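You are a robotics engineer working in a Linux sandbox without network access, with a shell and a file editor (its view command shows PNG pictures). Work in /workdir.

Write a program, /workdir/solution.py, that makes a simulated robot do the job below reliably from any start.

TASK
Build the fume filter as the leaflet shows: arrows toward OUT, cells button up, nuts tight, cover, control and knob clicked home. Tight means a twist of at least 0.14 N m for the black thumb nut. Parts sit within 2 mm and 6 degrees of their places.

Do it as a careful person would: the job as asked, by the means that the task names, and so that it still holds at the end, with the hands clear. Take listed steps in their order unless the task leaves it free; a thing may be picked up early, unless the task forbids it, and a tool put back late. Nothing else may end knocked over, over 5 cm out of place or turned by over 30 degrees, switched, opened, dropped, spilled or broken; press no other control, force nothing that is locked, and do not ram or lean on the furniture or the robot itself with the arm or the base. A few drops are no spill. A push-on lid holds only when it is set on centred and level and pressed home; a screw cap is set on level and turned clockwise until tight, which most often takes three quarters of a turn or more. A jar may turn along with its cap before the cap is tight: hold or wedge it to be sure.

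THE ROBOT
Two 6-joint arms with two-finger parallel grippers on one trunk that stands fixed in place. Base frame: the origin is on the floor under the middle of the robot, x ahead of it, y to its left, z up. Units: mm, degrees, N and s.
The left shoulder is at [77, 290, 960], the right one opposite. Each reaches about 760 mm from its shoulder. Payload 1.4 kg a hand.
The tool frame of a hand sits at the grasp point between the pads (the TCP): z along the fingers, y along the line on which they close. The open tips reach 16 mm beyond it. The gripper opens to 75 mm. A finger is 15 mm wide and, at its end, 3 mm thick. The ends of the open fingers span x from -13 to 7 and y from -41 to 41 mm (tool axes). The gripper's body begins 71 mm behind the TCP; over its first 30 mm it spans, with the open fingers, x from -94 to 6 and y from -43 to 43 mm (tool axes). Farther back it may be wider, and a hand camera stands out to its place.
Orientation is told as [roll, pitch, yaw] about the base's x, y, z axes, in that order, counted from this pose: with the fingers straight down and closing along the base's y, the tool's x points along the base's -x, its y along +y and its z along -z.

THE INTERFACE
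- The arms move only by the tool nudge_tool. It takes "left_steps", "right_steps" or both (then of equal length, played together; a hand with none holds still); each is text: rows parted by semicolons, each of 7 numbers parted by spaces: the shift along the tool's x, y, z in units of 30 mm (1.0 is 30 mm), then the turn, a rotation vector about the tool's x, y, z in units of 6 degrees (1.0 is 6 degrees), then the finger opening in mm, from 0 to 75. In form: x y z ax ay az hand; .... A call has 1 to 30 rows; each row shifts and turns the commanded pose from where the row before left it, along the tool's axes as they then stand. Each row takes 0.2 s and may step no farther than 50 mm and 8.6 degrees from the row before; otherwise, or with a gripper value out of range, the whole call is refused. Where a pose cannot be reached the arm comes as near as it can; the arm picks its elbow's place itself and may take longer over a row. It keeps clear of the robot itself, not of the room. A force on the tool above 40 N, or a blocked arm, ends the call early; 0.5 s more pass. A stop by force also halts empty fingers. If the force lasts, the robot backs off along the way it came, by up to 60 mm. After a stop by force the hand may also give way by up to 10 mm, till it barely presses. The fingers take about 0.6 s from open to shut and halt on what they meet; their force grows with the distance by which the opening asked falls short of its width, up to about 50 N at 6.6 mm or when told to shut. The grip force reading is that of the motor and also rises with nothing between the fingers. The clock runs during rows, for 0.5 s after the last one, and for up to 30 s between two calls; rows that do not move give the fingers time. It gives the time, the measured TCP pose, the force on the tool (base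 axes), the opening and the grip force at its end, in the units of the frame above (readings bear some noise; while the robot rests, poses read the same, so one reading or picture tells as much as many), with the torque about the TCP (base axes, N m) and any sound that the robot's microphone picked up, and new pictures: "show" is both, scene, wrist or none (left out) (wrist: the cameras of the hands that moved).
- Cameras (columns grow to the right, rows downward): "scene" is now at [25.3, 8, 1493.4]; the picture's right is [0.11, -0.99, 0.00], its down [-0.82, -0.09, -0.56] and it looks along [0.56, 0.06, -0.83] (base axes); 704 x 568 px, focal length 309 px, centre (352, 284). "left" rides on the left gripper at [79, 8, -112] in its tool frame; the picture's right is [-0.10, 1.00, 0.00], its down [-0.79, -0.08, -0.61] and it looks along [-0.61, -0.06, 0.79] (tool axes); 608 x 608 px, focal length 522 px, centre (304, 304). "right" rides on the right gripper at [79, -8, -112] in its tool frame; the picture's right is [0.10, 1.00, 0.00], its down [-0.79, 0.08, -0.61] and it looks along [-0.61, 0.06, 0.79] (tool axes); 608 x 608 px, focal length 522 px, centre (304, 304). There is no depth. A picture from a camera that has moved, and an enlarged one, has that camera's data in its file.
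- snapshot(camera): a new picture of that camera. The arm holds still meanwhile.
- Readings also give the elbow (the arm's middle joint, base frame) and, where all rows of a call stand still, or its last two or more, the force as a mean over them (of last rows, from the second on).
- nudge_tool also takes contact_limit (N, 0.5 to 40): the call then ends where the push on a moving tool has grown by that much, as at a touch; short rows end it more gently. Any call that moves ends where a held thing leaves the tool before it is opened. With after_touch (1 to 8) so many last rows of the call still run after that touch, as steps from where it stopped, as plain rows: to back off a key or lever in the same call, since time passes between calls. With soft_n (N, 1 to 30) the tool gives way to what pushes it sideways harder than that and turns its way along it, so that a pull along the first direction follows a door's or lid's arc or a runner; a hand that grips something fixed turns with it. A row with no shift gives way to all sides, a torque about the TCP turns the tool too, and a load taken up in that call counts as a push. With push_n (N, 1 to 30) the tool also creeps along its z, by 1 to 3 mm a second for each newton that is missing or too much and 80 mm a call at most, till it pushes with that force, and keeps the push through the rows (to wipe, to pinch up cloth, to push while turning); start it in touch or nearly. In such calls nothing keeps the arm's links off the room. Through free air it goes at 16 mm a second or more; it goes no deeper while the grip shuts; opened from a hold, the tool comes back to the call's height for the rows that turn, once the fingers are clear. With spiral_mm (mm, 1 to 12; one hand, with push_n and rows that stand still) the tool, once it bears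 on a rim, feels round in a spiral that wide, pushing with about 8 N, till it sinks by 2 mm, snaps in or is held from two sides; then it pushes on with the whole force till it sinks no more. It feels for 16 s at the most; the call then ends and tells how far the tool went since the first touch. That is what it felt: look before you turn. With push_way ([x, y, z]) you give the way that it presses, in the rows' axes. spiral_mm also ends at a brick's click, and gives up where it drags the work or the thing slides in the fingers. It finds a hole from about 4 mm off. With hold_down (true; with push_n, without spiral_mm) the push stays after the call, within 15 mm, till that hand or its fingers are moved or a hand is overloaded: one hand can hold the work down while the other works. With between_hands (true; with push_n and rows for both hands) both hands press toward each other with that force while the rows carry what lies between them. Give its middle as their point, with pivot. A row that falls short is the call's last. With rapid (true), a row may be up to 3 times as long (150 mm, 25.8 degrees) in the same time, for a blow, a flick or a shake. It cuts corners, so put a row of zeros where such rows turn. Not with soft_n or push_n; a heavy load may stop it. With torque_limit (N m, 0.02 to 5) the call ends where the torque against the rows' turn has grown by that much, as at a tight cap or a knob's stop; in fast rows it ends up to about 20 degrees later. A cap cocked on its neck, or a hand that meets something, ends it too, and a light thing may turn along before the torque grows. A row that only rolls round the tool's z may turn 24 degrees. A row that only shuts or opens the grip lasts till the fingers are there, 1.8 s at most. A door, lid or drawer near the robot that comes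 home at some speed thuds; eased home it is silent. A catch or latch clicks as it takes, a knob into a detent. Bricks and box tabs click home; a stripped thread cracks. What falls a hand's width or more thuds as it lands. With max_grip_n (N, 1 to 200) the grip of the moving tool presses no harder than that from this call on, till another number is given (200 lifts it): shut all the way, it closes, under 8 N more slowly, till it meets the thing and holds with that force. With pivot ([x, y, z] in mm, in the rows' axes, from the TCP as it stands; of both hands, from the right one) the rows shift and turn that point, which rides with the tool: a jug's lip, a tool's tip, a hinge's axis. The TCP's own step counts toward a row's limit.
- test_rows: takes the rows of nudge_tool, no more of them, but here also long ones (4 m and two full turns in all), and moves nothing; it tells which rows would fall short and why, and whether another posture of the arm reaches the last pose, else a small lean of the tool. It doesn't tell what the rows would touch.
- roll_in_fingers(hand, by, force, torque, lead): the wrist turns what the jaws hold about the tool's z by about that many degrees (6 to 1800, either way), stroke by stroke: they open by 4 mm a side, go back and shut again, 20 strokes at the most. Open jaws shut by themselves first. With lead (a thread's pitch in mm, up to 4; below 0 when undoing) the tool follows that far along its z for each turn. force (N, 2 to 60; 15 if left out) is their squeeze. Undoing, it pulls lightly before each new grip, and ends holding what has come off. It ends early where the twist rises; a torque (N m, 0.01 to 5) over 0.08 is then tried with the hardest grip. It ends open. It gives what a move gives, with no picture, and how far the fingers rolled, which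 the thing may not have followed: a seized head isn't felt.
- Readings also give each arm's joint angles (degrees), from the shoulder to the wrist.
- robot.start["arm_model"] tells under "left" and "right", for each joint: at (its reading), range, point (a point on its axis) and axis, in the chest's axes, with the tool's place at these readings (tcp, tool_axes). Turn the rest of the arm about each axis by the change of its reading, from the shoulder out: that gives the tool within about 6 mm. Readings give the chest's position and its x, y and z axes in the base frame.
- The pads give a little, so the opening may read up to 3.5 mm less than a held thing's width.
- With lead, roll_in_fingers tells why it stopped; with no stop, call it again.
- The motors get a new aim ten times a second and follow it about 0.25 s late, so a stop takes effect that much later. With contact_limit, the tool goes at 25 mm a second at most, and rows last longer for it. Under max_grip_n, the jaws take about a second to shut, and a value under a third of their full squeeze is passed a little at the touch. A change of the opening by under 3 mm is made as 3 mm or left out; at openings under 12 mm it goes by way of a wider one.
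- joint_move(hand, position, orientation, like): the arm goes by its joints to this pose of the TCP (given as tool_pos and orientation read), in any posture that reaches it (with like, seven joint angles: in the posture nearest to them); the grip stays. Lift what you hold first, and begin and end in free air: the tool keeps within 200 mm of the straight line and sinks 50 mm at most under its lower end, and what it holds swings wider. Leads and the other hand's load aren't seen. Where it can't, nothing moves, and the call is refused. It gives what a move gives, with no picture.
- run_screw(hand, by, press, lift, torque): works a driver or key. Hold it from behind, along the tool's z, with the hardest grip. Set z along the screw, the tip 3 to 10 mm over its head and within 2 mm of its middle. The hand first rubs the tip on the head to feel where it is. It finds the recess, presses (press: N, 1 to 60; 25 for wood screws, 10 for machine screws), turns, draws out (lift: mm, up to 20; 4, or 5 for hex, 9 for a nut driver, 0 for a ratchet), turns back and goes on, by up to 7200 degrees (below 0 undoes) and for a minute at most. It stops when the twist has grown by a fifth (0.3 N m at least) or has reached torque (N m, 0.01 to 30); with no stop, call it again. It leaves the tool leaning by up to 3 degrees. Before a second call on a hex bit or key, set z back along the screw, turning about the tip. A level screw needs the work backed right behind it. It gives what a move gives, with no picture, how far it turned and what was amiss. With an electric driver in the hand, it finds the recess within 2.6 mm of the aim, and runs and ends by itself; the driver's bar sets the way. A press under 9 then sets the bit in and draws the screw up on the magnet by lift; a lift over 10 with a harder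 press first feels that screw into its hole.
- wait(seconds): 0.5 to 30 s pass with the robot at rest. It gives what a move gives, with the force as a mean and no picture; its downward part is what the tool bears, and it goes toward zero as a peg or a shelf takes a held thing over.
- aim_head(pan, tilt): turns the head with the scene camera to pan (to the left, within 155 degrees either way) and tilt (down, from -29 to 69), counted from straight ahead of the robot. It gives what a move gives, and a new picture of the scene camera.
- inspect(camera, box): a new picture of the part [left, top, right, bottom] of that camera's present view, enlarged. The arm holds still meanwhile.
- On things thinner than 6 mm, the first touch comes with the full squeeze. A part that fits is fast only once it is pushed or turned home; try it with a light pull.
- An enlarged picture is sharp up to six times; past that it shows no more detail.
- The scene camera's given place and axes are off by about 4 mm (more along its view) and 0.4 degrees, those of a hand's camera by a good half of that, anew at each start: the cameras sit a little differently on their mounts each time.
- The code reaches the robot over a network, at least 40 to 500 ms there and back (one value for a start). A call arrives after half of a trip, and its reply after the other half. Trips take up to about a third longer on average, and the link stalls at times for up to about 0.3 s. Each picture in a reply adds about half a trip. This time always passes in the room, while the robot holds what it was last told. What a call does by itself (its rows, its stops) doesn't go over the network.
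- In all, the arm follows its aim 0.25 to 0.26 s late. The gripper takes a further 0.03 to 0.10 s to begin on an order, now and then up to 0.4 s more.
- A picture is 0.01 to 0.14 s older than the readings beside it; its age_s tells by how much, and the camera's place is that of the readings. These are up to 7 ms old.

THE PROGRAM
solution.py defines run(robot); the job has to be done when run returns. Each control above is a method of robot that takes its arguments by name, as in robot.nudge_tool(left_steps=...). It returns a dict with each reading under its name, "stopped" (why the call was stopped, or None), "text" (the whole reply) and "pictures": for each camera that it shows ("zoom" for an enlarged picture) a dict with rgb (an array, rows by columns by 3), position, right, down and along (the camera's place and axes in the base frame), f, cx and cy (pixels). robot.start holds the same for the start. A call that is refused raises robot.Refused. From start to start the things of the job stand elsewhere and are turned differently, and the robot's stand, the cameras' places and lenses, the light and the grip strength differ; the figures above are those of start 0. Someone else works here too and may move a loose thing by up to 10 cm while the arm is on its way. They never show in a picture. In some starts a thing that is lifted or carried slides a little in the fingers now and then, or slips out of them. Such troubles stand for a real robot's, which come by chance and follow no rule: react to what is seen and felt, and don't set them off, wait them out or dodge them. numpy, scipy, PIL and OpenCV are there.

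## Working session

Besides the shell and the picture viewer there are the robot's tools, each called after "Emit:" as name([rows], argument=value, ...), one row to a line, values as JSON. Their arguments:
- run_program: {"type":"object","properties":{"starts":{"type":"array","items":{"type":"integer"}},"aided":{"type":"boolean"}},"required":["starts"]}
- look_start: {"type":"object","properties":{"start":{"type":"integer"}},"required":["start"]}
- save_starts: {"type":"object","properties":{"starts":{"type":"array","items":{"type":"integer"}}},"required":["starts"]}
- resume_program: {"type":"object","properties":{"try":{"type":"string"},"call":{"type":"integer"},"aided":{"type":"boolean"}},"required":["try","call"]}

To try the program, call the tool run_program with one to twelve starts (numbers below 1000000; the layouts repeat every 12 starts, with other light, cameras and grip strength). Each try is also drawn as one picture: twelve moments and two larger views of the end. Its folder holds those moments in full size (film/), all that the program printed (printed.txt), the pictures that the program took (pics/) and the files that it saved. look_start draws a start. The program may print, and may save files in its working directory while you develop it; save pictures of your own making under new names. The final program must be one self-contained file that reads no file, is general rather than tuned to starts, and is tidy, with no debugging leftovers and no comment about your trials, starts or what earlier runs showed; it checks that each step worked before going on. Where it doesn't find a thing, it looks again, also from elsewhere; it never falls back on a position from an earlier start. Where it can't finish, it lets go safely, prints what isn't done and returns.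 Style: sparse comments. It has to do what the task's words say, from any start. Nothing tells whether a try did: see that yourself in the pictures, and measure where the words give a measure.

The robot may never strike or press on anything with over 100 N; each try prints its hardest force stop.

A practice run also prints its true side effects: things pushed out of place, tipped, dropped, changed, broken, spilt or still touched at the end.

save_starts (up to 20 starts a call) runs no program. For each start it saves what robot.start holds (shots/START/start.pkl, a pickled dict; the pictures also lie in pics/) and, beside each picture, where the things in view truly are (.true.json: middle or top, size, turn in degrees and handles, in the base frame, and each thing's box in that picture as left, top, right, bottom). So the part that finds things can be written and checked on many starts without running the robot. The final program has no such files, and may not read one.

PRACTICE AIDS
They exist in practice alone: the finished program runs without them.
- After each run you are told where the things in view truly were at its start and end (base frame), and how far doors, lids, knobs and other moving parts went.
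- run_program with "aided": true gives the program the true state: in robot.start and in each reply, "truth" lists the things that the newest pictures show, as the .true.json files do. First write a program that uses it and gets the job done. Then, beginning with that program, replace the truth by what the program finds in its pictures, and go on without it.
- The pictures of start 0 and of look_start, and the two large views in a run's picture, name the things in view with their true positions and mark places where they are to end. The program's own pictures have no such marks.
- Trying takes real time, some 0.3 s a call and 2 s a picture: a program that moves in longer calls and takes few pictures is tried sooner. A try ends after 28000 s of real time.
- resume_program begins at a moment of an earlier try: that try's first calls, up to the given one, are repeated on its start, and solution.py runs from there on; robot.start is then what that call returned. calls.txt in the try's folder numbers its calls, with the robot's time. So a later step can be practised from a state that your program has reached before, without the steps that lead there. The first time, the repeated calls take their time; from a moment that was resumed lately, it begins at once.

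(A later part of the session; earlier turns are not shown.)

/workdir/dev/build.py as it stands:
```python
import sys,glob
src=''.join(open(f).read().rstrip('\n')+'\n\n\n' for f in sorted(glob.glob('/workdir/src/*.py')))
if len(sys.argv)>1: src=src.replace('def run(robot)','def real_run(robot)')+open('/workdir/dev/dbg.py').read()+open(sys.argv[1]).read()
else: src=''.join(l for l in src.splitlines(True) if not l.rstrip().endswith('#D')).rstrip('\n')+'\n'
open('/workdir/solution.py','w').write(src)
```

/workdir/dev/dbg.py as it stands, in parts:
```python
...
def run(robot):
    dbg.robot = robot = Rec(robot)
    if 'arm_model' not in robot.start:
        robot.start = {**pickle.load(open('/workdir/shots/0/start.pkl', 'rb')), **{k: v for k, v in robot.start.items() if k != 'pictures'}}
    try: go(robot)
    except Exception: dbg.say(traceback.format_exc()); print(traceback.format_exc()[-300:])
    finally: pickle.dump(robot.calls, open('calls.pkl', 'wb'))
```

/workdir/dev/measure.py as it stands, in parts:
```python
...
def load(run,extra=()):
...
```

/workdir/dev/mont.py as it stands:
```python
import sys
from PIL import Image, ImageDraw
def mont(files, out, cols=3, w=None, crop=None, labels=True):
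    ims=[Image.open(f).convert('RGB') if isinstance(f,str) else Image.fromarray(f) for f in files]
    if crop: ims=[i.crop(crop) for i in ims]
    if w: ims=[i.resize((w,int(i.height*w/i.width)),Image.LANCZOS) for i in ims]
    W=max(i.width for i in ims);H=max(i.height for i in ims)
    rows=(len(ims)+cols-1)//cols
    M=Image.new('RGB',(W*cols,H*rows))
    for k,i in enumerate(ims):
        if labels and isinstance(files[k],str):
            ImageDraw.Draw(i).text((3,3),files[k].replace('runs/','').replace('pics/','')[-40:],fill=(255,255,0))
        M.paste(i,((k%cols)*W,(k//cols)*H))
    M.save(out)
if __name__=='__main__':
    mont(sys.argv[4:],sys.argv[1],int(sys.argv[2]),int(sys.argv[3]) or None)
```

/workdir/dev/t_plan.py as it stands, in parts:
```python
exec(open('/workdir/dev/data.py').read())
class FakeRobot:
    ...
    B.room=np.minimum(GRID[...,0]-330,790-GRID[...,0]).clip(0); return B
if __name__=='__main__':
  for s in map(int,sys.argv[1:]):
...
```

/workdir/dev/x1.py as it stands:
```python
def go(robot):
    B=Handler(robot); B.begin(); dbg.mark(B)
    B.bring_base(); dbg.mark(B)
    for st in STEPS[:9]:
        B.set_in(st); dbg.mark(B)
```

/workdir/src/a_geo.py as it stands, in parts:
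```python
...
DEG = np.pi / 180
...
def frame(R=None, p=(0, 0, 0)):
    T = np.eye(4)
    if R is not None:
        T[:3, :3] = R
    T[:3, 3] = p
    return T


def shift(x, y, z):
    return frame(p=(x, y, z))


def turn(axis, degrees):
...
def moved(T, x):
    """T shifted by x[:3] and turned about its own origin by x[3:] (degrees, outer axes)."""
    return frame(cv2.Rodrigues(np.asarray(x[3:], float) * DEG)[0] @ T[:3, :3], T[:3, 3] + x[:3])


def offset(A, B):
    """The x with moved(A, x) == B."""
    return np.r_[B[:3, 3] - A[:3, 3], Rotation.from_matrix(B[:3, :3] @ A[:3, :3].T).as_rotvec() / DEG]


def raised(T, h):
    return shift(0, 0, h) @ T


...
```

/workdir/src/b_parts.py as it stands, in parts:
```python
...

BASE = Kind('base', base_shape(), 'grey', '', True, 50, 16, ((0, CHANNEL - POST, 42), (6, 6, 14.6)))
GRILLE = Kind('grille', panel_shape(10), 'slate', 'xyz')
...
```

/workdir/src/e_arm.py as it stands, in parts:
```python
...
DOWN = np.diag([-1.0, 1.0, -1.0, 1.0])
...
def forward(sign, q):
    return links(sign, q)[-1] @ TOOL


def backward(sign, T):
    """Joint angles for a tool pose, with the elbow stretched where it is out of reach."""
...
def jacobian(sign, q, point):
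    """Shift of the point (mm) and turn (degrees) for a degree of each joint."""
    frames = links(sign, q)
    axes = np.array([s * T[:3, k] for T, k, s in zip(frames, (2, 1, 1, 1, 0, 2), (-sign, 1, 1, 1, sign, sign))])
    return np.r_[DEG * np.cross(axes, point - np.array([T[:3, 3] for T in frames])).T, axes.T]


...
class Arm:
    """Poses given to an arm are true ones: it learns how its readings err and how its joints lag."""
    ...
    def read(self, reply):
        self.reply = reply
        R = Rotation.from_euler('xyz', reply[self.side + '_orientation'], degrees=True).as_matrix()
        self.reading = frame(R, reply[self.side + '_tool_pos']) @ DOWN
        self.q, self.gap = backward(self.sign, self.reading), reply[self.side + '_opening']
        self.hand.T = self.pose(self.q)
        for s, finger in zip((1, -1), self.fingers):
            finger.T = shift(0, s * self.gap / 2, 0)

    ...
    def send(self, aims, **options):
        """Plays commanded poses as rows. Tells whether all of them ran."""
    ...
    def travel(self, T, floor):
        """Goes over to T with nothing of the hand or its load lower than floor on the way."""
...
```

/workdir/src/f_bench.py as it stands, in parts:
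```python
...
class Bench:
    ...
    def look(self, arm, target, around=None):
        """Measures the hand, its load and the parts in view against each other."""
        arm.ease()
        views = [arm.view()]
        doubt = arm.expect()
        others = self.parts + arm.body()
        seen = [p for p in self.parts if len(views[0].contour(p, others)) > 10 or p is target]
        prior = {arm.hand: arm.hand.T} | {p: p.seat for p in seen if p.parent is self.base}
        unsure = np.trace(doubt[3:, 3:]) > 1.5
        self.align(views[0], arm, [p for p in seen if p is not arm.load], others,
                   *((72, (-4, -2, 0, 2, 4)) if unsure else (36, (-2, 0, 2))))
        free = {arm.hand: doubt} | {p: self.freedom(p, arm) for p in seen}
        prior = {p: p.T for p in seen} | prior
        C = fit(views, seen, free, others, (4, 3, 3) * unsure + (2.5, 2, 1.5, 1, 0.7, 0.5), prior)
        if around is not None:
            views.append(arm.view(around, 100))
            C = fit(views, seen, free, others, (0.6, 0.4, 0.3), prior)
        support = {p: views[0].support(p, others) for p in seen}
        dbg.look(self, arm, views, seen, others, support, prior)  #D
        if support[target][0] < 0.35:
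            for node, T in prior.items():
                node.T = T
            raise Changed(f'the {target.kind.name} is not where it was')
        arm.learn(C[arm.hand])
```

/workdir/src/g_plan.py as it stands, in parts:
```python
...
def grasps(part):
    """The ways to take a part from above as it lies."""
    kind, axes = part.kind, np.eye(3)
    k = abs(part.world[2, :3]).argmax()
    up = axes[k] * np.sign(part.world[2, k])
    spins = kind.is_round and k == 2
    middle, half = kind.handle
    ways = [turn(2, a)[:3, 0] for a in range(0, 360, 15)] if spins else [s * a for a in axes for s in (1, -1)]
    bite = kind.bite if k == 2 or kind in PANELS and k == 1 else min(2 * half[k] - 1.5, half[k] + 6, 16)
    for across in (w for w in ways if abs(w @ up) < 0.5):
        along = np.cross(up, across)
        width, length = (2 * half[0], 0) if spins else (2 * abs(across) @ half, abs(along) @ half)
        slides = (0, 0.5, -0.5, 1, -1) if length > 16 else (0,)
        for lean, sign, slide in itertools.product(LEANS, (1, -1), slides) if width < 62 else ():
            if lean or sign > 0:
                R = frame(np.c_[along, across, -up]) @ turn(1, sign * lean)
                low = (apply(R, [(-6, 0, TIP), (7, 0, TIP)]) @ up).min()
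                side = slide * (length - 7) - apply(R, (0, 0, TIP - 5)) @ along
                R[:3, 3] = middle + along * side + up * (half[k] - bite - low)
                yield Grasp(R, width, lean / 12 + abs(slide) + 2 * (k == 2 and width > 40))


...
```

```bash
cd /workdir; ls runs/015_start0 runs/015_start0/pics; cat runs/015_start0/log.txt | head; python - <<'E'
import pickle,json,glob
C=pickle.load(open('/workdir/runs/015_start0/calls.pkl','rb'))
for c in C: print(c[0],str(c[1])[:200],c[2].get('head pan, tilt'))
r=pickle.load(open('/workdir/shots/0/start.pkl','rb')); print(r['chest position'])
E
python dev/mont.py /tmp/m.png 2 600 runs/015_start0/pics/*_zoom.png
```

```text
runs/015_start0:
calls.pkl
calls.txt
film
film.png
log.txt
pics
printed.txt
solution.py

runs/015_start0/pics:
000_left.json
000_left.png
000_right.json
000_right.png
000_scene.json
000_scene.png
001_left.json
001_left.png
002_right.json
002_right.png
006_scene.json
006_scene.png
007_scene.json
007_scene.png
008_zoom.json
008_zoom.png
009_zoom.json
009_zoom.png
   8    10 Traceback (most recent call last):
  File "solution.py", line 1367, in run
    try: go(robot)
         ~~^^^^^^^
  File "solution.py", line 1371, in go
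    B=Handler(robot); B.begin(); dbg.mark(B)
                      ~~~~~~~^^
  File "solution.py", line 1282, in begin
    self.survey()
    ~~~~~~~~~~~^^
snapshot {'camera': 'left'} None
snapshot {'camera': 'right'} None
nudge_tool {'left_steps': '-0.01184 0.08860 -0.15667 0.13162 -0.24089 0.03133 75.00000; -0.28294 0.57939 0.02652 -0.01816 -0.00175 -0.24010 75.00000; -0.25993 0.58788 0.02626 -0.01798 -0.00121 -0.24010 75.00000; [6.4, 56.0]
nudge_tool {'right_steps': '-0.01570 -0.15520 -0.13669 -0.02107 -0.29868 -0.03443 75.00000; -0.09020 -0.92344 0.19991 0.03730 -0.01064 0.21829 75.00000; -0.00987 -0.90560 0.21512 0.03797 -0.00716 0.21829 75.0000 [6.4, 56.0]
aim_head {'pan': 0, 'tilt': 54} [0.1, 54.1]
snapshot {'camera': 'scene'} None
inspect {'camera': 'scene', 'box': [115.39568958534383, 215.53496946987156, 340.9222917867408, 397.493932609635]} None
inspect {'camera': 'scene', 'box': [340.9222917867408, 215.53496946987156, 566.4488939881378, 397.493932609635]} None
[0.1, 0.2, 960.0]
```

View /tmp/m.png

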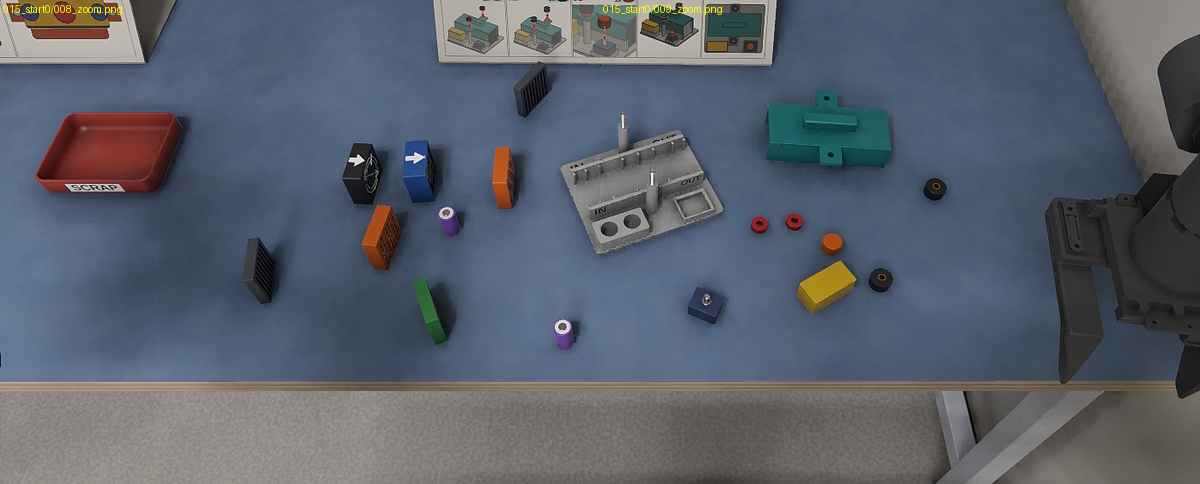

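```bash
cd /workdir; sed -i "s/'grey', '', True, 50, 16/'grey', '', False, 50, 16/" src/b_parts.py; sed -i "s/spins = kind.is_round and k == 2/spins = kind is BASE or kind.is_round and k == 2/" src/g_plan.py; python dev/build.py dev/x1.py
```

```text
(no output)
```

Emit:
run_program(starts=[0], aided=true)

```text
start 0: the program ran to its end; ended at 21 s after 11 calls; force stops 0; side effects: none; picture: runs/016_start0/film.png
truly, at the start (base frame, mm): filter base middle [560.0, -7.0, 780.0], turned -68.0 degrees; filter grille middle [443.0, 383.0, 765.0], turned -81.0 degrees; dust filter middle [397.0, 202.0, 765.0], turned -67.0 degrees; pleated filter middle [569.0, 238.0, 765.0], turned -84.0 degrees; carbon cartridge middle [483.0, 264.0, 765.0], turned -98.0 degrees; carbon cartridge middle [561.0, 144.0, 765.0], turned -89.0 degrees; filter fan middle [566.0, 301.0, 765.0], turned -94.0 degrees; filter grille middle [691.0, 122.0, 765.0], turned -123.0 degrees; filter hood middle [627.0, -223.0, 764.0], turned -95.0 degrees; damper ring middle [512.0, -137.0, 744.0], turned -92.0 degrees; battery cell middle [508.0, 199.0, 758.0], turned -125.0 degrees; damper ring middle [515.0, -175.0, 744.0], turned -91.0 degrees; battery cell middle [376.0, 69.0, 758.0], turned -62.0 degrees; black thumb nut middle [442.0, -256.0, 747.0], turned -81.0 degrees; black thumb nut middle [557.0, -337.0, 747.0], turned -113.0 degrees; cell cover middle [431.0, -197.0, 752.0], turned -59.0 degrees
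truly, at the end (base frame, mm): filter base middle [560.0, -7.0, 780.0], turned -68.0 degrees; filter grille middle [443.0, 383.0, 765.0], turned -81.0 degrees; dust filter middle [397.0, 202.0, 765.0], turned -67.0 degrees; pleated filter middle [569.0, 238.0, 765.0], turned -84.0 degrees; carbon cartridge middle [483.0, 264.0, 765.0], turned -98.0 degrees; carbon cartridge middle [561.0, 144.0, 765.0], turned -89.0 degrees; filter fan middle [566.0, 301.0, 765.0], turned -94.0 degrees; filter grille middle [691.0, 122.0, 765.0], turned -123.0 degrees; filter hood middle [627.0, -223.0, 764.0], turned -95.0 degrees; damper ring middle [512.0, -137.0, 744.0], turned -92.0 degrees; battery cell middle [508.0, 199.0, 758.0], turned -125.0 degrees; damper ring middle [515.0, -175.0, 744.0], turned -91.0 degrees; battery cell middle [376.0, 69.0, 758.0], turned -62.0 degrees; black thumb nut middle [442.0, -256.0, 747.0], turned -81.0 degrees; black thumb nut middle [557.0, -337.0, 747.0], turned -113.0 degrees; cell cover middle [431.0, -197.0, 752.0], turned -59.0 degrees
ook(arm, part)
    ~~~~~~~~~^^^^^^^^^^^
  File "solution.py", line 947, in look
    C = fit(views, seen, free, others, (4, 3, 3) * unsure + (2.5, 2, 1.5, 1, 0.7, 0.5), prior)
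                                       ~~~~~~~~~~^~~~~~~~
TypeError: can't multiply sequence by non-int of type 'numpy.bool'
```

```bash
cd /workdir; cut -c1-260 runs/016_start0/log.txt | head -120
```

```text
   8    10 survey level 734.99 missing [] real 13
   8    10 MARK 
   8    10 clear speed control [416.8 -77.  745. ] [ 440. -335.  745.] right
  11    21 Traceback (most recent call last):
  File "solution.py", line 1367, in run
    try: go(robot)
         ~~^^^^^^^
  File "solution.py", line 1372, in go
    B.bring_base(); dbg.mark(B)
    ~~~~~~~~~~~~^^
  File "solution.py", line 1208, in bring_base
    self.relocate(part, plan)
    ~~~~~~~~~~~~~^^^^^^^^^^^^
  File "solution.py", line 1175, in relocate
    self.take(part, plan)
    ~~~~~~~~~^^^^^^^^^^^^
  File "solution.py", line 1150, in take
    self.look(arm, part)
    ~~~~~~~~~^^^^^^^^^^^
  File "solution.py", line 947, in look
    C = fit(views, seen, free, others, (4, 3, 3) * unsure + (2.5, 2, 1.5, 1, 0.7, 0.5), prior)
                                       ~~~~~~~~~~^~~~~~~~
TypeError: can't multiply sequence by non-int of type 'numpy.bool'
```

```bash
cd /workdir; sed -i "s/unsure = np.trace(doubt\[3:, 3:\]) > 1.5/unsure = bool(np.trace(doubt[3:, 3:]) > 1.5)/" src/f_bench.py; python dev/build.py dev/x1.py
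```

```text
(no output)
```

Emit:
run_program(starts=[0], aided=true)

```text
start 0: the program ran to its end; ended at 370 s after 188 calls; force stops 0; side effects: fume grille is still touched; picture: runs/017_start0/film.png
truly, at the start (base frame, mm): filter base middle [560.0, -7.0, 780.0], turned -68.0 degrees; filter grille middle [443.0, 383.0, 765.0], turned -81.0 degrees; dust filter middle [397.0, 202.0, 765.0], turned -67.0 degrees; pleated filter middle [569.0, 238.0, 765.0], turned -84.0 degrees; carbon cartridge middle [483.0, 264.0, 765.0], turned -98.0 degrees; carbon cartridge middle [561.0, 144.0, 765.0], turned -89.0 degrees; filter fan middle [566.0, 301.0, 765.0], turned -94.0 degrees; filter grille middle [691.0, 122.0, 765.0], turned -123.0 degrees; filter hood middle [627.0, -223.0, 764.0], turned -95.0 degrees; damper ring middle [512.0, -137.0, 744.0], turned -92.0 degrees; battery cell middle [508.0, 199.0, 758.0], turned -125.0 degrees; damper ring middle [515.0, -175.0, 744.0], turned -91.0 degrees; battery cell middle [376.0, 69.0, 758.0], turned -62.0 degrees; black thumb nut middle [442.0, -256.0, 747.0], turned -81.0 degrees; black thumb nut middle [557.0, -337.0, 747.0], turned -113.0 degrees; cell cover middle [431.0, -197.0, 752.0], turned -59.0 degrees
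truly, at the end (base frame, mm): filter base middle [416.0, -33.0, 780.0], turned -135.0 degrees; pleated filter middle [569.0, 238.0, 765.0], turned -84.0 degrees; carbon cartridge middle [561.0, 144.0, 765.0], turned -89.0 degrees; filter grille middle [377.0, -82.0, 798.0], turned -135.0 degrees; filter hood middle [627.0, -223.0, 764.0], turned -95.0 degrees; damper ring middle [512.0, -137.0, 744.0], turned -92.0 degrees; damper ring middle [515.0, -175.0, 744.0], turned -91.0 degrees; battery cell middle [376.0, 69.0, 758.0], turned -62.0 degrees; black thumb nut middle [442.0, -256.0, 747.0], turned -81.0 degrees; black thumb nut middle [557.0, -337.0, 747.0], turned -113.0 degrees; cell cover middle [431.0, -197.0, 752.0], turned -59.0 degrees; speed control middle [433.0, -329.0, 755.0], turned -175.0 degrees; speed knob middle [485.0, -211.0, 747.0], turned -81.0 degrees
le "solution.py", line 1244, in line_up
    self.look(arm, part, apply(arm.hand.T, foot()))
    ~~~~~~~~~^^^^^^^^^^^^^^^^^^^^^^^^^^^^^^^^^^^^^^
  File "solution.py", line 956, in look
    raise Changed(f'the {target.kind.name} is not where it was')
<run_path>.Changed: the grille is not where it was
```

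```bash
cd /workdir; cut -c1-220 runs/017_start0/log.txt | head -90
```

```text
   8    10 survey level 734.33 missing [] real 14
   8    10 MARK 
   8    10 clear speed control [417.2 -77.1 744.3] [ 440.  -335.   744.3] right
  11    21   look r [ 7.8 -5.7 -6.7 -2.6 -1.5  0.7] base:0.54 carb:0.00 damp:0.92 spee:0.73
  15    25   look r [ 0.6  0.7  0.9 -0.1  0.7  0.4] base:0.61 carb:0.85[ 0.8 -2.  -0.  -0.  -0.  -0.5] damp:0.97 spee:0.77
  17    29   settle [-0.   0.2  0.2 -0.1  0.1 -0.1] [-0.1  0.2  0.2] [ 0.   0.2 -0.4  0.4  0.   0.1]
  18    31  take speed control [-0.8  0.2 -0.4 -0.1  0.1 -0.1]
  20    34  gap 23.20 24.00 25.80
  24    40   look r [-1.3  1.2  1.7  0.2 -0.4 -0. ] hood:0.67 cell:0.87 knob:0.87 damp:0.84 spee:0.81[-2.2  0.2  2.6  0.2  0.7  0. ] thum:0.84 thum:0.82
  26    45   settle [-0.8  0.7 -0.2 -0.1  0.   0.1] [-0.8  0.7 -0.2] [ 0.1 -0.1  0.3 -0.2  0.1 -0. ]
  33    54   look r [-0.2  0.8 -0.2  0.  -0.2 -0. ] hood:0.64 cell:0.88 knob:0.87 damp:0.83 spee:0.79 thum:0.85 thum:0.84
  33    54 drag right 2.60 [425.  -35.  734.3]
  36    60   look r [ 2.6 -3.6  3.6  0.2 -0.5  0.4] base:0.60 plea:0.87[-0.2 -0.5 -0.   0.  -0.  -2. ] dust:0.51[-1.8  5.7  0.   0.  -0.   1.2] carb:0.84[-0.9  1.6 -0.   0.  -0.   0.9] carb:0.78 cell:0.60 gril:0.67[ 0.5 
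  38    64   settle [-2.  -1.2 -4.6 -0.5  0.7 -0. ] [-2.2 -1.3 -4.7] [ 0.   0.6 -0.2  0.4  0.2  0. ]
  41    70   settle [-0.3 -0.3 -2.7 -0.1  0.2  0.1] [-0.4 -0.3 -2.8] [ 0.   0.2  0.2 -0.2  0.  -0.1]
  42    72  take base [ 1.5  0.8  3.2  0.1 -0.3  0.1]
  44    74  gap 10.90 12.00 49.80
  52    88   look r [-0.3 -1.8 -0.9  0.3 -0.3  0.1] base:0.70[ 1.6 -2.   0.   0.1 -0.1 -0.1] hood:0.59[-3.4  1.9 -0.  -0.  -0.  -1.1] carb:0.90 cell:0.73 damp:0.88
  52    88 MARK 
  52    88 fetch grille [448.1 378.6 759.3] left 0.92 0.00
  57    98   look l [ 2.2 -5.7 -6.3 -0.1  1.5 -2.8] plea:0.80 carb:0.89 fan:0.83 gril:0.72
  61   102   look l [-1.2 -0.9 -0.4  0.  -0.3 -0.1] plea:0.71[ 2.5  0.8 -0.   0.   0.  -1.9] carb:0.86 fan:0.77 gril:0.74
  63   106   settle [-0.2 -0.6 -0.6  0.1  0.2  0. ] [-0.2 -0.5 -0.6] [ 0.1  0.2 -0.1  0.1  0.1  0.1]
  64   108  take grille [-1.9 -0.9 -3.3 -0.1  0.6 -0. ]
  66   110  gap 9.20 10.00 29.00
  70   118   look l [11.5  6.3  2.1  1.  -0.6  0.1] base:0.58[-0.9 -1.8  0.  -0.1 -0.   0.8] hood:0.19[-2.2  3.9 -0.   0.   0.  -0.8] cell:0.89 knob:0.78 damp:0.90 damp:0.88 spee:0.21 gril:0.76[ 2.8  0.2 -0.7  0.2 -1.5  
  72   124   settle [-3.3  3.  -3.9  0.8  1.   0.1] [-4.3  3.8 -3.8] [-0.   0.6 -0.2  0.9  0.   0.1]
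  75   132   settle [-6.4  2.7 -4.2  1.2  1.5 -0.1] [-7.8  3.8 -4.1] [ 0.2  0.8 -0.4  1.6  0.1  0.1]
  78   141   settle [-4.3  2.3 -4.   0.8  1.   0. ] [-5.3  3.  -3.9] [0.1 0.5 0.1 0.8 0.  0.1]
  81   149   settle [ 0.1 -2.3  0.6 -0.  -0.1 -0.1] [ 0.2 -2.3  0.6] [ 0.2  0.5 -1.2  0.6  0.1  0.1]
  84   158   settle [-0.4 -0.8 -4.1  0.3  0.3 -0.1] [-0.7 -0.5 -4.1] [ 0.1  1.  -1.   0.4  0.1  0. ]
  87   159   look l [ 1.5  0.5 -1.2 -0.   0.4  0.1] base:0.64 hood:0.52[ 1.3 -2.8  0.   0.   0.   0.3] cell:0.80 knob:0.81 damp:0.98 gril:0.72 thum:0.87
  87   159  lined [ 3.  -2.  -3.3 -0.4  0.3  0.1] [ 2.9 -2.1 -3.3] in hand [ 4.7  0.1 26.9]
  90   168   settle [ 1.2 -3.2  5.4 -0.6 -0.6 -0. ] [ 1.8 -3.8  5.4] [ 0.2 -0.4 -0.5  0.  -0.1  0.1]
  93   176   settle [ 0.5 -1.1 -0.1  0.  -0.2 -0.1] [ 0.7 -1.1 -0.1] [ 0.1  0.2 -0.3 -0.   0.1 -0. ]
  96   184   settle [ 1.7 -2.7  3.7 -0.3 -0.5 -0.1] [ 2.2 -2.9  3.7] [ 0.2  0.2 -1.3  0.5  0.1  0. ]
  99   192   settle [-1.   0.5 -2.1  0.3  0.3 -0.2] [-1.2  0.8 -2.1] [ 0.1  0.2  0.   0.1  0.  -0.2]
 102   200   settle [-0.3 -2.4  1.5  0.1 -0.1 -0.2] [-0.2 -2.4  1.5] [ 0.3  0.4 -1.2  0.7  0.2  0.1]
 105   201   look l [-0.5  0.1 -0.8  0.1  0.1 -0.1] base:0.62 hood:0.54[ 2.9 -0.4  0.   0.   0.  -1.5] cell:0.82 knob:0.81 damp:0.98 gril:0.65 thum:0.79
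 105   201  lined [-2.  -2.7  0.7 -0.8 -0.6 -0.7] [-1.8 -3.1  0.7] in hand [ 4.9  0.  26.7]
 108   209   settle [-0.3 -0.9 -0.6 -0.1 -0.3 -0.2] [-0.  -0.9 -0.6] [ 0.1 -0.4  1.  -0.8  0.1 -0.1]
 111   218   settle [ 1.4 -2.1  4.8 -0.5 -0.7 -0.2] [ 2.1 -2.5  4.8] [ 0.1 -0.7  0.3 -0.4  0.  -0.1]
 114   226   settle [ 0.7 -1.9  3.  -0.2 -0.4 -0.2] [ 1.1 -2.1  3. ] [ 0.1 -0.2 -0.3  0.1  0.1 -0.1]
 117   234   settle [ 0.4 -1.6  0.4 -0.  -0.2 -0.1] [ 0.6 -1.6  0.4] [ 0.2  0.3 -0.6  0.2  0.1  0. ]
 120   242   settle [-0.9 -0.5 -1.4  0.3  0.2 -0. ] [-1.1 -0.2 -1.3] [ 0.2  0.5 -0.6  0.5  0.2  0.1]
 123   242   look l [-0.1  0.  -0.4  0.  -0.1  0. ] base:0.65 cell:0.82 knob:0.83 gril:0.62 thum:0.86
 123   242  lined [-4.2  0.9 -5.6  1.7  1.5 -0.1] [-4.8  1.7 -5.6] in hand [ 5.2  0.  26.4]
 126   251   settle [-2.7  1.5 -6.5  0.4  0.6 -0.2] [-3.3  1.9 -6.4] [ 0.1  0.3  1.  -0.5 -0.  -0.2]
 129   259   settle [-6.   3.3 -6.8  1.   1.4 -0. ] [-7.2  4.2 -6.7] [ 0.1  0.4  0.9  0.4 -0.1  0.1]
 132   268   settle [-1.1 -0.4 -1.1  0.1  0.2 -0.2] [-1.3 -0.3 -1.1] [ 0.1  0.2 -0.2  0.2 -0.1 -0.1]
 135   275   settle [ 2.5 -1.7  1.  -0.1 -0.4  0.1] [ 2.8 -1.8  1. ] [ 0.   0.6 -1.4  0.5  0.1  0.1]
 138   284   settle [-3.3 -0.1 -3.4  0.6  0.6 -0.2] [-3.9  0.5 -3.4] [ 0.3  0.5 -0.2  0.6  0.1  0.1]
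 141   284   look l [ 0.1  0.   0.5 -0.  -0.  -0. ] base:0.64 cell:0.84 knob:0.84 gril:0.59[ 0.5  0.   2.1 -0.  -1.9  0.3] thum:0.83
 141   284  lined [-3.9 -0.2 -4.5 -0.8 -0.8 -0.6] [-3.6 -0.6 -4.5] in hand [ 5.6  0.  28.5]
 143   292  down [-0.3 -2.  21.8 -0.8 -0.9 -0.6] [-4.7, 3.7, 7.2] 
 149   300   look l [-0.1  0.4 -0.2  0.2  0.  -0.1] base:0.58 hood:0.51[-0.  -2.5  0.  -0.  -0.   2. ] cell:0.87 knob:0.80 damp:0.85 damp:0.87 gril:0.30[ 1.1 -0.2  0.   0.1 -0.4  2.4] thum:0.41[ 3.8  2.1 -0.  -0.  -0.  -
 149   300 SEAT grille [-59.4  10.   31. ] [ 1.1 -0.2  0.   0.1 -0.4  2.4] true [-59.4  11.3  41. ] yaw 7.00 tilt 40 [745.0, 816.0] real 216
 149   300 MARK 
 149   300 fetch grille [698.6 118.  759.3] left 4.98 0.00
 152   303   look l [ 1.7 -0.6  7.4  0.2 -1.2 -0.2] gril:0.58[ 2.1  2.  -0.  -0.   0.  -0.4]
 155   306   look l [-1.1  0.4 -6.5  0.3  0.6 -0. ] gril:0.61[ 3.  -3.2  0.  -0.  -0.   0.3]
 159   311   look l [-0.  -0.1 -2.2  0.   0.1  0. ] gril:0.58[ 3.2 -1.9  0.   0.  -0.   0. ]
 161   316   settle [ 5.4 -1.8  9.5 -0.4 -1.8 -0.1] [ 5.8 -1.9  9.8] [ 0.1 -1.6  1.9 -2.1  0.1 -0. ]
 164   323   settle [ 0.8 -1.3  0.6 -0.1 -0.5 -0.1] [ 0.9 -1.3  0.7] [ 0.1 -1.2  2.4 -1.7 -0.  -0. ]
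 165   325  take grille [ -7.    0.8 -29.4   0.4   2.2  -0.2]
 167   328  gap 9.40 10.00 27.60
 171   338   look l [ 3.2 -0.7  0.9  0.8  0.2  0.2] base:0.57 hood:0.53 cell:0.90 knob:0.84 damp:0.87 damp:0.86 spee:0.59 gril:0.09 gril:0.72[-0.9 -0.1 -2.5 -0.1 -3.1  0.2] thum:0.82
 173   342   settle [-0.2 -1.2 -0.6  0.2  0.3 -0.4] [-0.5 -1.3 -0.8] [ 0.   0.4 -0.6  0.5 -0.3 -0.2]
 176   349   settle [ 0.4 -2.3  2.2 -0.5 -0.1 -0.3] [ 0.4 -2.6  2.4] [ 0.  -0.1 -0.2 -0.1 -0.3 -0.1]
 179   355   settle [-1.1 -1.7  1.  -0.1 -0.1 -0.1] [-1.1 -1.8  1.1] [ 0.3 -0.1 -0.  -0.   0.1  0.1]
 182   362   settle [-0.5 -0.9  0.6 -0.2 -0.1 -0.2] [-0.6 -1.1  0.7] [ 0.1 -0.1  0.1 -0.2 -0.  -0.1]
 185   368   settle [-1.6 -0.2  0.5  0.  -0.   0.1] [-1.6 -0.2  0.4] [ 0.2 -0.2  0.2  0.   0.2  0.2]
 188   369   look l [-0.1  0.3 -1.4  0.1  0.1 -0.1] base:0.49 hood:0.52 cell:0.88 damp:0.90 damp:0.74 spee:0.51 gril:0.27[-0.   0.   0.9  0.   2.6 -0.1] thum:0.77
 188   369 Traceback (most recent call last):
  File "solution.py", line 1367, in run
    try: go(robot)
         ~~^^^^^^^
  File "solution.py", line 1374, in go
    B.set_in(st); dbg.mark(B)
    ~~~~~~~~^^^^
  File "solution.py", line 1270, in set_in
    goal = self.line_up(arm, part, step, plan.seat)
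  File "solution.py", line 1244, in line_up
    self.look(arm, part, apply(arm.hand.T, foot()))
    ~~~~~~~~~^^^^^^^^^^^^^^^^^^^^^^^^^^^^^^^^^^^^^^
  File "solution.py", line 956, in look
    raise Changed(f'the {target.kind.name} is not where it was')
<run_path>.Changed: the grille is not where it was
```

```bash
cd /workdir; cat > dev/calls.py <<'E'
exec(open('/workdir/dev/data.py').read())
np.set_printoptions(precision=1,suppress=True,linewidth=220)
def reading(r,h): return frame(Rotation.from_euler('xyz',r[h+'_orientation'],degrees=True).as_matrix(),r[h+'_tool_pos'])@DOWN
def replay(run,h,start=None):
    C=pickle.load(open(f'/workdir/runs/{run}/calls.pkl','rb')); s=1 if h=='left' else -1
    aim=reading(start or pickle.load(open('/workdir/shots/%s/start.pkl'%run.split('start')[1],'rb')),h)
    for i,(n,kw,r) in enumerate(C,1):
        if n=='nudge_tool' and h+'_steps' in kw:
            Q=[backward(s,aim)]
            for row in kw[h+'_steps'].split(';'):
                x=np.array(row.split(),float); aim=aim@frame(cv2.Rodrigues(x[3:6]*6*DEG)[0],x[:3]*30); Q.append(backward(s,aim))
            yield i,np.array(Q),backward(s,reading(r,h)),r
if __name__=='__main__':
    a,b=int(sys.argv[3]),int(sys.argv[4])
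    for i,Q,q,r in replay(sys.argv[1],sys.argv[2]):
        if a<=i<=b:
            print(i,len(Q)-1,r['time_s'],'cmd',Q[-1],'act-cmd',q-Q[-1],'| d2',np.diff(Q[:,1]),'d3',np.diff(Q[:,2])) 
E
python dev/calls.py 017_start0 left 70 84; python dev/calls.py 017_start0 left 160 166; grep -n ">" runs/017_start0/log.txt | head
```

```text
71 6 120.6 cmd [36.6 63.6 28.4 77.  87.6 -4.4] act-cmd [ 0.1 -1.5  1.4 -0.3  0.7  0.5] | d2 [-1.3 -0.6  2.6  2.   0.   0. ] d3 [-0.8 -3.2  1.1  2.   0.   0. ]
72 13 123.8 cmd [37.1 64.  40.8 65.2 88.3 -3.8] act-cmd [-0.2  0.9 -0.5  1.3  0.   0. ] | d2 [-3.2 -0.9  2.9  2.2  2.2 -2.9 -0.5 -0.5 -0.4  1.4  0.1  0.   0. ] d3 [ 1.6  4.2 -0.8 -2.6 -2.6  0.8  2.5  2.5  3.8 -0.   3.   0.   0. ]
73 14 127.2 cmd [37.  65.  25.1 80.7 88.3 -3.7] act-cmd [-0.1 -0.2 -1.2  0.4  0.1 -0.1] | d2 [ 0.6 -0.1  1.4  0.4  0.6  0.6 -2.9 -2.2 -2.2  2.9  1.   1.   0.   0. ] d3 [-1.  -3.1  0.  -4.  -2.8 -2.8  0.9  2.6  2.6 -0.9 -3.6 -3.6  0.   0. ]
74 6 129.1 cmd [36.7 63.9 28.2 77.  87.6 -4.4] act-cmd [ 0.4 -1.3  2.5 -1.   0.7  0.7] | d2 [-1.9 -4.1  2.9  2.   0.   0. ] d3 [-0.8  2.  -0.   2.   0.   0. ]
75 13 132.3 cmd [37.  64.  40.6 65.2 88.3 -3.8] act-cmd [ 0.2  1.  -0.5  2.   0.1  0.2] | d2 [-3.1 -1.4  2.9  2.2  2.2 -2.9 -0.5 -0.5 -0.4  1.5  0.1  0.   0. ] d3 [ 2.6  3.2 -0.7 -2.6 -2.6  0.7  2.5  2.5  3.8 -0.   3.   0.   0. ]
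76 14 135.7 cmd [37.2 65.5 24.4 81.7 88.4 -3.7] act-cmd [ 0.1 -2.4  2.9 -1.8  0.1  0. ] | d2 [ 0.8 -0.1  1.5  0.4  0.6  0.6 -2.9 -2.2 -2.2  2.9  1.1  1.1  0.   0. ] d3 [-1.1 -3.2 -0.  -4.1 -2.9 -2.9  0.9  2.6  2.6 -0.9 -3.7 -3.7  0.   0. ]
77 6 137.5 cmd [36.6 64.  28.2 77.  87.6 -4.5] act-cmd [ 0.2 -1.8  2.8 -1.7  0.7  0.7] | d2 [-4.2 -2.2  2.9  2.   0.   0. ] d3 [ 2.3 -1.3  0.9  2.   0.   0. ]
78 13 140.7 cmd [37.1 64.2 40.5 65.2 88.3 -3.8] act-cmd [0.  0.5 0.1 1.2 0.  0.1] | d2 [-3.4 -1.   3.2  2.2  2.2 -3.2 -0.5 -0.5 -0.4  1.6  0.1  0.   0. ] d3 [ 2.8  3.  -0.6 -2.6 -2.6  0.6  2.5  2.5  3.8  0.   3.   0.   0. ]
79 14 144.2 cmd [37.1 65.1 25.6 80.4 88.3 -3.7] act-cmd [-0.  -1.6  1.4 -0.9  0.   0. ] | d2 [ 0.5 -0.1  1.6  0.3  0.5  0.5 -3.2 -2.2 -2.2  3.2  0.9  0.9  0.   0. ] d3 [-0.5 -3.1 -0.  -3.9 -2.7 -2.7  0.6  2.5  2.5 -0.6 -3.5 -3.5  0.   0. ]
80 6 146.0 cmd [36.7 64.3 27.8 77.  87.6 -4.5] act-cmd [ 0.4 -1.9  1.2 -0.4  0.8  0.8] | d2 [-3.3 -2.7  3.2  2.   0.   0. ] d3 [ 0.8 -1.1  0.6  2.   0.   0. ]
81 14 149.4 cmd [37.  64.3 40.2 65.2 88.3 -3.9] act-cmd [ 0.2  0.5 -0.9  1.   0.1  0.2] | d2 [-3.5 -0.6 -0.6  3.3  2.2  2.2 -3.3 -0.5 -0.5 -0.4  1.7  0.1  0.   0. ] d3 [ 0.9  2.5  2.5 -0.4 -2.6 -2.6  0.4  2.5  2.5  3.8 -0.   3.   0.   0. ]
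82 14 153.1 cmd [37.2 65.5 25.2 79.2 88.3 -3.8] act-cmd [ 0.1 -2.   1.9 -1.2  0.2  0.1] | d2 [ 0.5  0.   1.7  0.5  0.6  0.6 -3.3 -2.3 -2.3  3.3  0.9  0.9  0.   0. ] d3 [-1.5 -3.1 -0.  -4.  -2.8 -2.8  0.6  2.9  2.9 -0.6 -3.3 -3.3  0.   0. ]
83 6 154.9 cmd [36.6 64.5 27.8 77.  87.5 -4.6] act-cmd [ 0.3 -1.6  2.3 -0.3  0.8  0.9] | d2 [-3.6 -2.8  3.3  2.   0.   0. ] d3 [ 1.3 -1.3  0.6  2.   0.   0. ]
84 13 158.1 cmd [37.  64.3 40.2 65.2 88.3 -3.9] act-cmd [ 0.1  1.  -0.6  0.8  0.1  0.2] | d2 [-3.2 -1.7  3.3  2.2  2.2 -3.3 -0.5 -0.5 -0.4  1.6  0.1  0.   0. ] d3 [ 2.   3.8 -0.4 -2.6 -2.6  0.4  2.5  2.5  3.8  0.   3.   0.   0. ]
160 6 312.7 cmd [ 12.8  74.7  21.   46.1  76.7 -12.9] act-cmd [ 0.2 -0.1  0.1  0.3  0.8  0.6] | d2 [ 2.2  0.2 -0.   2.   0.   0. ] d3 [-0.8 -3.4  0.  -2.   0.   0. ]
161 12 315.8 cmd [ 13.2  79.1  21.5  42.9  77.4 -12.3] act-cmd [-0.1 -2.7  2.4 -2.4  0.1 -0. ] | d2 [-1.7 -1.2 -1.2 -0.3  1.3  0.1  1.3  2.   2.   2.   0.   0. ] d3 [ 0.2  2.7  2.7  3.2 -0.   2.4 -0.6 -3.4 -3.4 -3.4  0.   0. ]
162 9 318.2 cmd [ 13.2  73.2  24.9  41.9  77.4 -12.3] act-cmd [-0.  -1.7  2.9 -2.7  0.1  0. ] | d2 [-4.2 -2.6 -2.6  1.5 -0.   1.5  0.5  0.   0. ] d3 [ 2.4  4.2  4.2 -0.8 -2.8 -0.  -3.8  0.   0. ]
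163 6 320.2 cmd [ 12.8  74.7  21.   46.1  76.6 -12.9] act-cmd [ 0.1 -1.3  1.2 -0.7  0.9  0.5] | d2 [-1.8 -0.1  1.5  2.   0.   0. ] d3 [ 2. -4.  0. -2.  0.  0.]
164 12 323.2 cmd [ 13.2  79.3  21.   43.3  77.3 -12.2] act-cmd [-0.1 -2.5  3.4 -2.3  0.  -0.1] | d2 [-2.8 -1.1  0.  -0.3  1.4  0.1  1.4  2.   2.   2.   0.   0. ] d3 [ 1.2  4.3 -0.   3.2 -0.   2.4 -1.  -3.4 -3.4 -3.4  0.   0. ]
165 5 324.9 cmd [ 13.2  79.5  25.6  38.3  77.3 -12.2] act-cmd [-0.1  0.6  1.4 -0.4 -0.1 -0.1] | d2 [-0.8  0.6  0.4  0.   0. ] d3 [3.3 0.4 0.9 0.  0. ]
166 1 326.7 cmd [ 13.2  79.5  25.6  38.3  77.3 -12.2] act-cmd [-0.1  0.7  1.8 -0.5  0.  -0. ] | d2 [0.] d3 [0.]
88:<run_path>.Changed: the grille is not where it was
```

```bash
cd /workdir; cat > dev/x2.py <<'E'
def go(robot):
    A=Arm(robot,'left'); rng=np.random.default_rng(0); out=[]
    def pose(r,z,lean,j6=0):
        return shift(60,300,0)@turn(2,72)@shift(r,0,z)@turn(1,-lean)@turn(2,j6)@DOWN
    A.travel(pose(400,950,0),900)
    for name,(r,z,lean) in dict(lean25=(505,815,25),vert=(440,790,0)).items():
        A.travel(pose(r,z,lean),900)
        for rec,(drop,rows,m3,together) in dict(A=(30,2,0,0),B=(30,1,0,0),C=(30,4,0,0),D=(30,2,3,0),E=(30,2,0,1),F=(60,3,0,0)).items():
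            for k in range(6):
                T=moved(pose(r,z,lean),np.r_[rng.normal(0,2,3),rng.normal(0,.3,3)]); q=backward(1,T); top=backward(1,raised(T,drop))
                if q[2]-top[2]<m3:
                    J=jacobian(1,top,T[:3,3]+[0,0,drop])[:3]; d3=q[2]-m3-top[2]
                    top[[1,3]]+=np.linalg.lstsq(J[:,[1,3]],-J[:,2]*d3,rcond=None)[0]; top[2]+=d3
                way=np.array([-1,1,1,-1,-1,-1.]); lead=way*A.play-A.sag
                side=np.array([1,0,0,0,1,1.])
                P=[top-way*4+rng.normal(0,.5,6),top-way*4]
                if together: P+=[top-way*2*side+lead]
                else: P+=[top-way*2+lead,top+lead]
                P+=[top+(q-top)*(i+1)/rows+lead for i in range(rows)]; P+=P[-1:]*2
                A.send([forward(1,p) for p in P]); e1=A.q-q; x1=offset(T,A.reading)
                q2=backward(1,raised(T,-6)); A.send([forward(1,q2+lead)]*3); x2=offset(raised(T,-6),A.reading)
                Rr=turn(2,-72)[:3,:3]; out.append((name,rec,e1,Rr@x1[:3],Rr@x2[:3],q-top))
    pickle.dump(out,open('out.pkl','wb'))
E
python dev/build.py dev/x2.py
cat > /tmp/a.py <<'E'
import pickle,sys,glob,numpy as np
np.set_printoptions(precision=2,suppress=True,linewidth=220)
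for f in sorted(glob.glob(f'/workdir/runs/{sys.argv[1]}_*/out.pkl')):
    O=pickle.load(open(f,'rb')); print(f)
    for key in dict.fromkeys((o[0],o[1]) for o in O):
        S=[o for o in O if o[:2]==key]; a=lambda i:np.array([o[i] for o in S])
        print(*key,'dq',a(5).mean(0)[1:4].round(1),'m',a(2).mean(0),'sd',a(2).std(0,ddof=1),'xyz sd',a(3).std(0,ddof=1).round(1),'then',(a(4)-a(3)).mean(0).round(1),(a(4)-a(3)).std(0,ddof=1).round(1))
E
```

```text
(no output)
```

Emit:
run_program(starts=[0,1], aided=true)

```text
start 0: the program ran to its end; ended at 297 s after 148 calls; force stops 0; side effects: none; picture: runs/018_start0/film.png
truly, at the start (base frame, mm): filter base middle [560.0, -7.0, 780.0], turned -68.0 degrees; filter grille middle [443.0, 383.0, 765.0], turned -81.0 degrees; dust filter middle [397.0, 202.0, 765.0], turned -67.0 degrees; pleated filter middle [569.0, 238.0, 765.0], turned -84.0 degrees; carbon cartridge middle [483.0, 264.0, 765.0], turned -98.0 degrees; carbon cartridge middle [561.0, 144.0, 765.0], turned -89.0 degrees; filter fan middle [566.0, 301.0, 765.0], turned -94.0 degrees; filter grille middle [691.0, 122.0, 765.0], turned -123.0 degrees; filter hood middle [627.0, -223.0, 764.0], turned -95.0 degrees; damper ring middle [512.0, -137.0, 744.0], turned -92.0 degrees; battery cell middle [508.0, 199.0, 758.0], turned -125.0 degrees; damper ring middle [515.0, -175.0, 744.0], turned -91.0 degrees; battery cell middle [376.0, 69.0, 758.0], turned -62.0 degrees; black thumb nut middle [442.0, -256.0, 747.0], turned -81.0 degrees; black thumb nut middle [557.0, -337.0, 747.0], turned -113.0 degrees; cell cover middle [431.0, -197.0, 752.0], turned -59.0 degrees
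truly, at the end (base frame, mm): filter base middle [560.0, -7.0, 780.0], turned -68.0 degrees; filter grille middle [443.0, 383.0, 765.0], turned -81.0 degrees; dust filter middle [397.0, 202.0, 765.0], turned -67.0 degrees; pleated filter middle [569.0, 238.0, 765.0], turned -84.0 degrees; carbon cartridge middle [483.0, 264.0, 765.0], turned -98.0 degrees; carbon cartridge middle [561.0, 144.0, 765.0], turned -89.0 degrees; filter fan middle [566.0, 301.0, 765.0], turned -94.0 degrees; filter grille middle [691.0, 122.0, 765.0], turned -123.0 degrees; filter hood middle [627.0, -223.0, 764.0], turned -95.0 degrees; damper ring middle [512.0, -137.0, 744.0], turned -92.0 degrees; battery cell middle [508.0, 199.0, 758.0], turned -125.0 degrees; damper ring middle [515.0, -175.0, 744.0], turned -91.0 degrees; battery cell middle [376.0, 69.0, 758.0], turned -62.0 degrees; black thumb nut middle [442.0, -256.0, 747.0], turned -81.0 degrees; black thumb nut middle [557.0, -337.0, 747.0], turned -113.0 degrees; cell cover middle [431.0, -197.0, 752.0], turned -59.0 degrees

start 1: the program ran to its end; ended at 288 s after 148 calls; force stops 0; side effects: none; picture: runs/018_start1/film.png
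truly, at the start (base frame, mm): filter base middle [580.0, 36.0, 780.0], turned -77.0 degrees; filter grille middle [383.0, 222.0, 765.0], turned -60.0 degrees; dust filter middle [473.0, 168.0, 765.0], turned -123.0 degrees; pleated filter middle [589.0, 388.0, 765.0], turned -116.0 degrees; carbon cartridge middle [495.0, 252.0, 765.0], turned -62.0 degrees; carbon cartridge middle [585.0, 185.0, 765.0], turned -65.0 degrees; filter fan middle [539.0, 310.0, 765.0], turned -121.0 degrees; filter grille middle [728.0, 240.0, 765.0], turned -65.0 degrees; filter hood middle [634.0, -168.0, 764.0], turned -77.0 degrees; damper ring middle [520.0, -166.0, 744.0], turned -65.0 degrees; battery cell middle [380.0, 75.0, 758.0], turned -77.0 degrees; battery cell middle [466.0, 44.0, 758.0], turned -63.0 degrees; black thumb nut middle [636.0, -320.0, 747.0], turned -67.0 degrees; black thumb nut middle [585.0, -307.0, 747.0], turned -87.0 degrees; cell cover middle [405.0, -289.0, 752.0], turned -98.0 degrees; speed control middle [444.0, -193.0, 755.0], turned -119.0 degrees
truly, at the end (base frame, mm): filter base middle [580.0, 36.0, 780.0], turned -77.0 degrees; filter grille middle [383.0, 222.0, 765.0], turned -60.0 degrees; dust filter middle [473.0, 168.0, 765.0], turned -123.0 degrees; pleated filter middle [589.0, 388.0, 765.0], turned -116.0 degrees; carbon cartridge middle [495.0, 252.0, 765.0], turned -62.0 degrees; carbon cartridge middle [585.0, 185.0, 765.0], turned -65.0 degrees; filter fan middle [539.0, 310.0, 765.0], turned -121.0 degrees; filter grille middle [728.0, 240.0, 765.0], turned -65.0 degrees; filter hood middle [634.0, -168.0, 764.0], turned -77.0 degrees; damper ring middle [520.0, -166.0, 744.0], turned -65.0 degrees; battery cell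 middle [380.0, 75.0, 758.0], turned -77.0 degrees; battery cell middle [466.0, 44.0, 758.0], turned -63.0 degrees; black thumb nut middle [636.0, -320.0, 747.0], turned -67.0 degrees; black thumb nut middle [585.0, -307.0, 747.0], turned -87.0 degrees; cell cover middle [405.0, -289.0, 752.0], turned -98.0 degrees; speed control middle [444.0, -193.0, 755.0], turned -119.0 degrees
```

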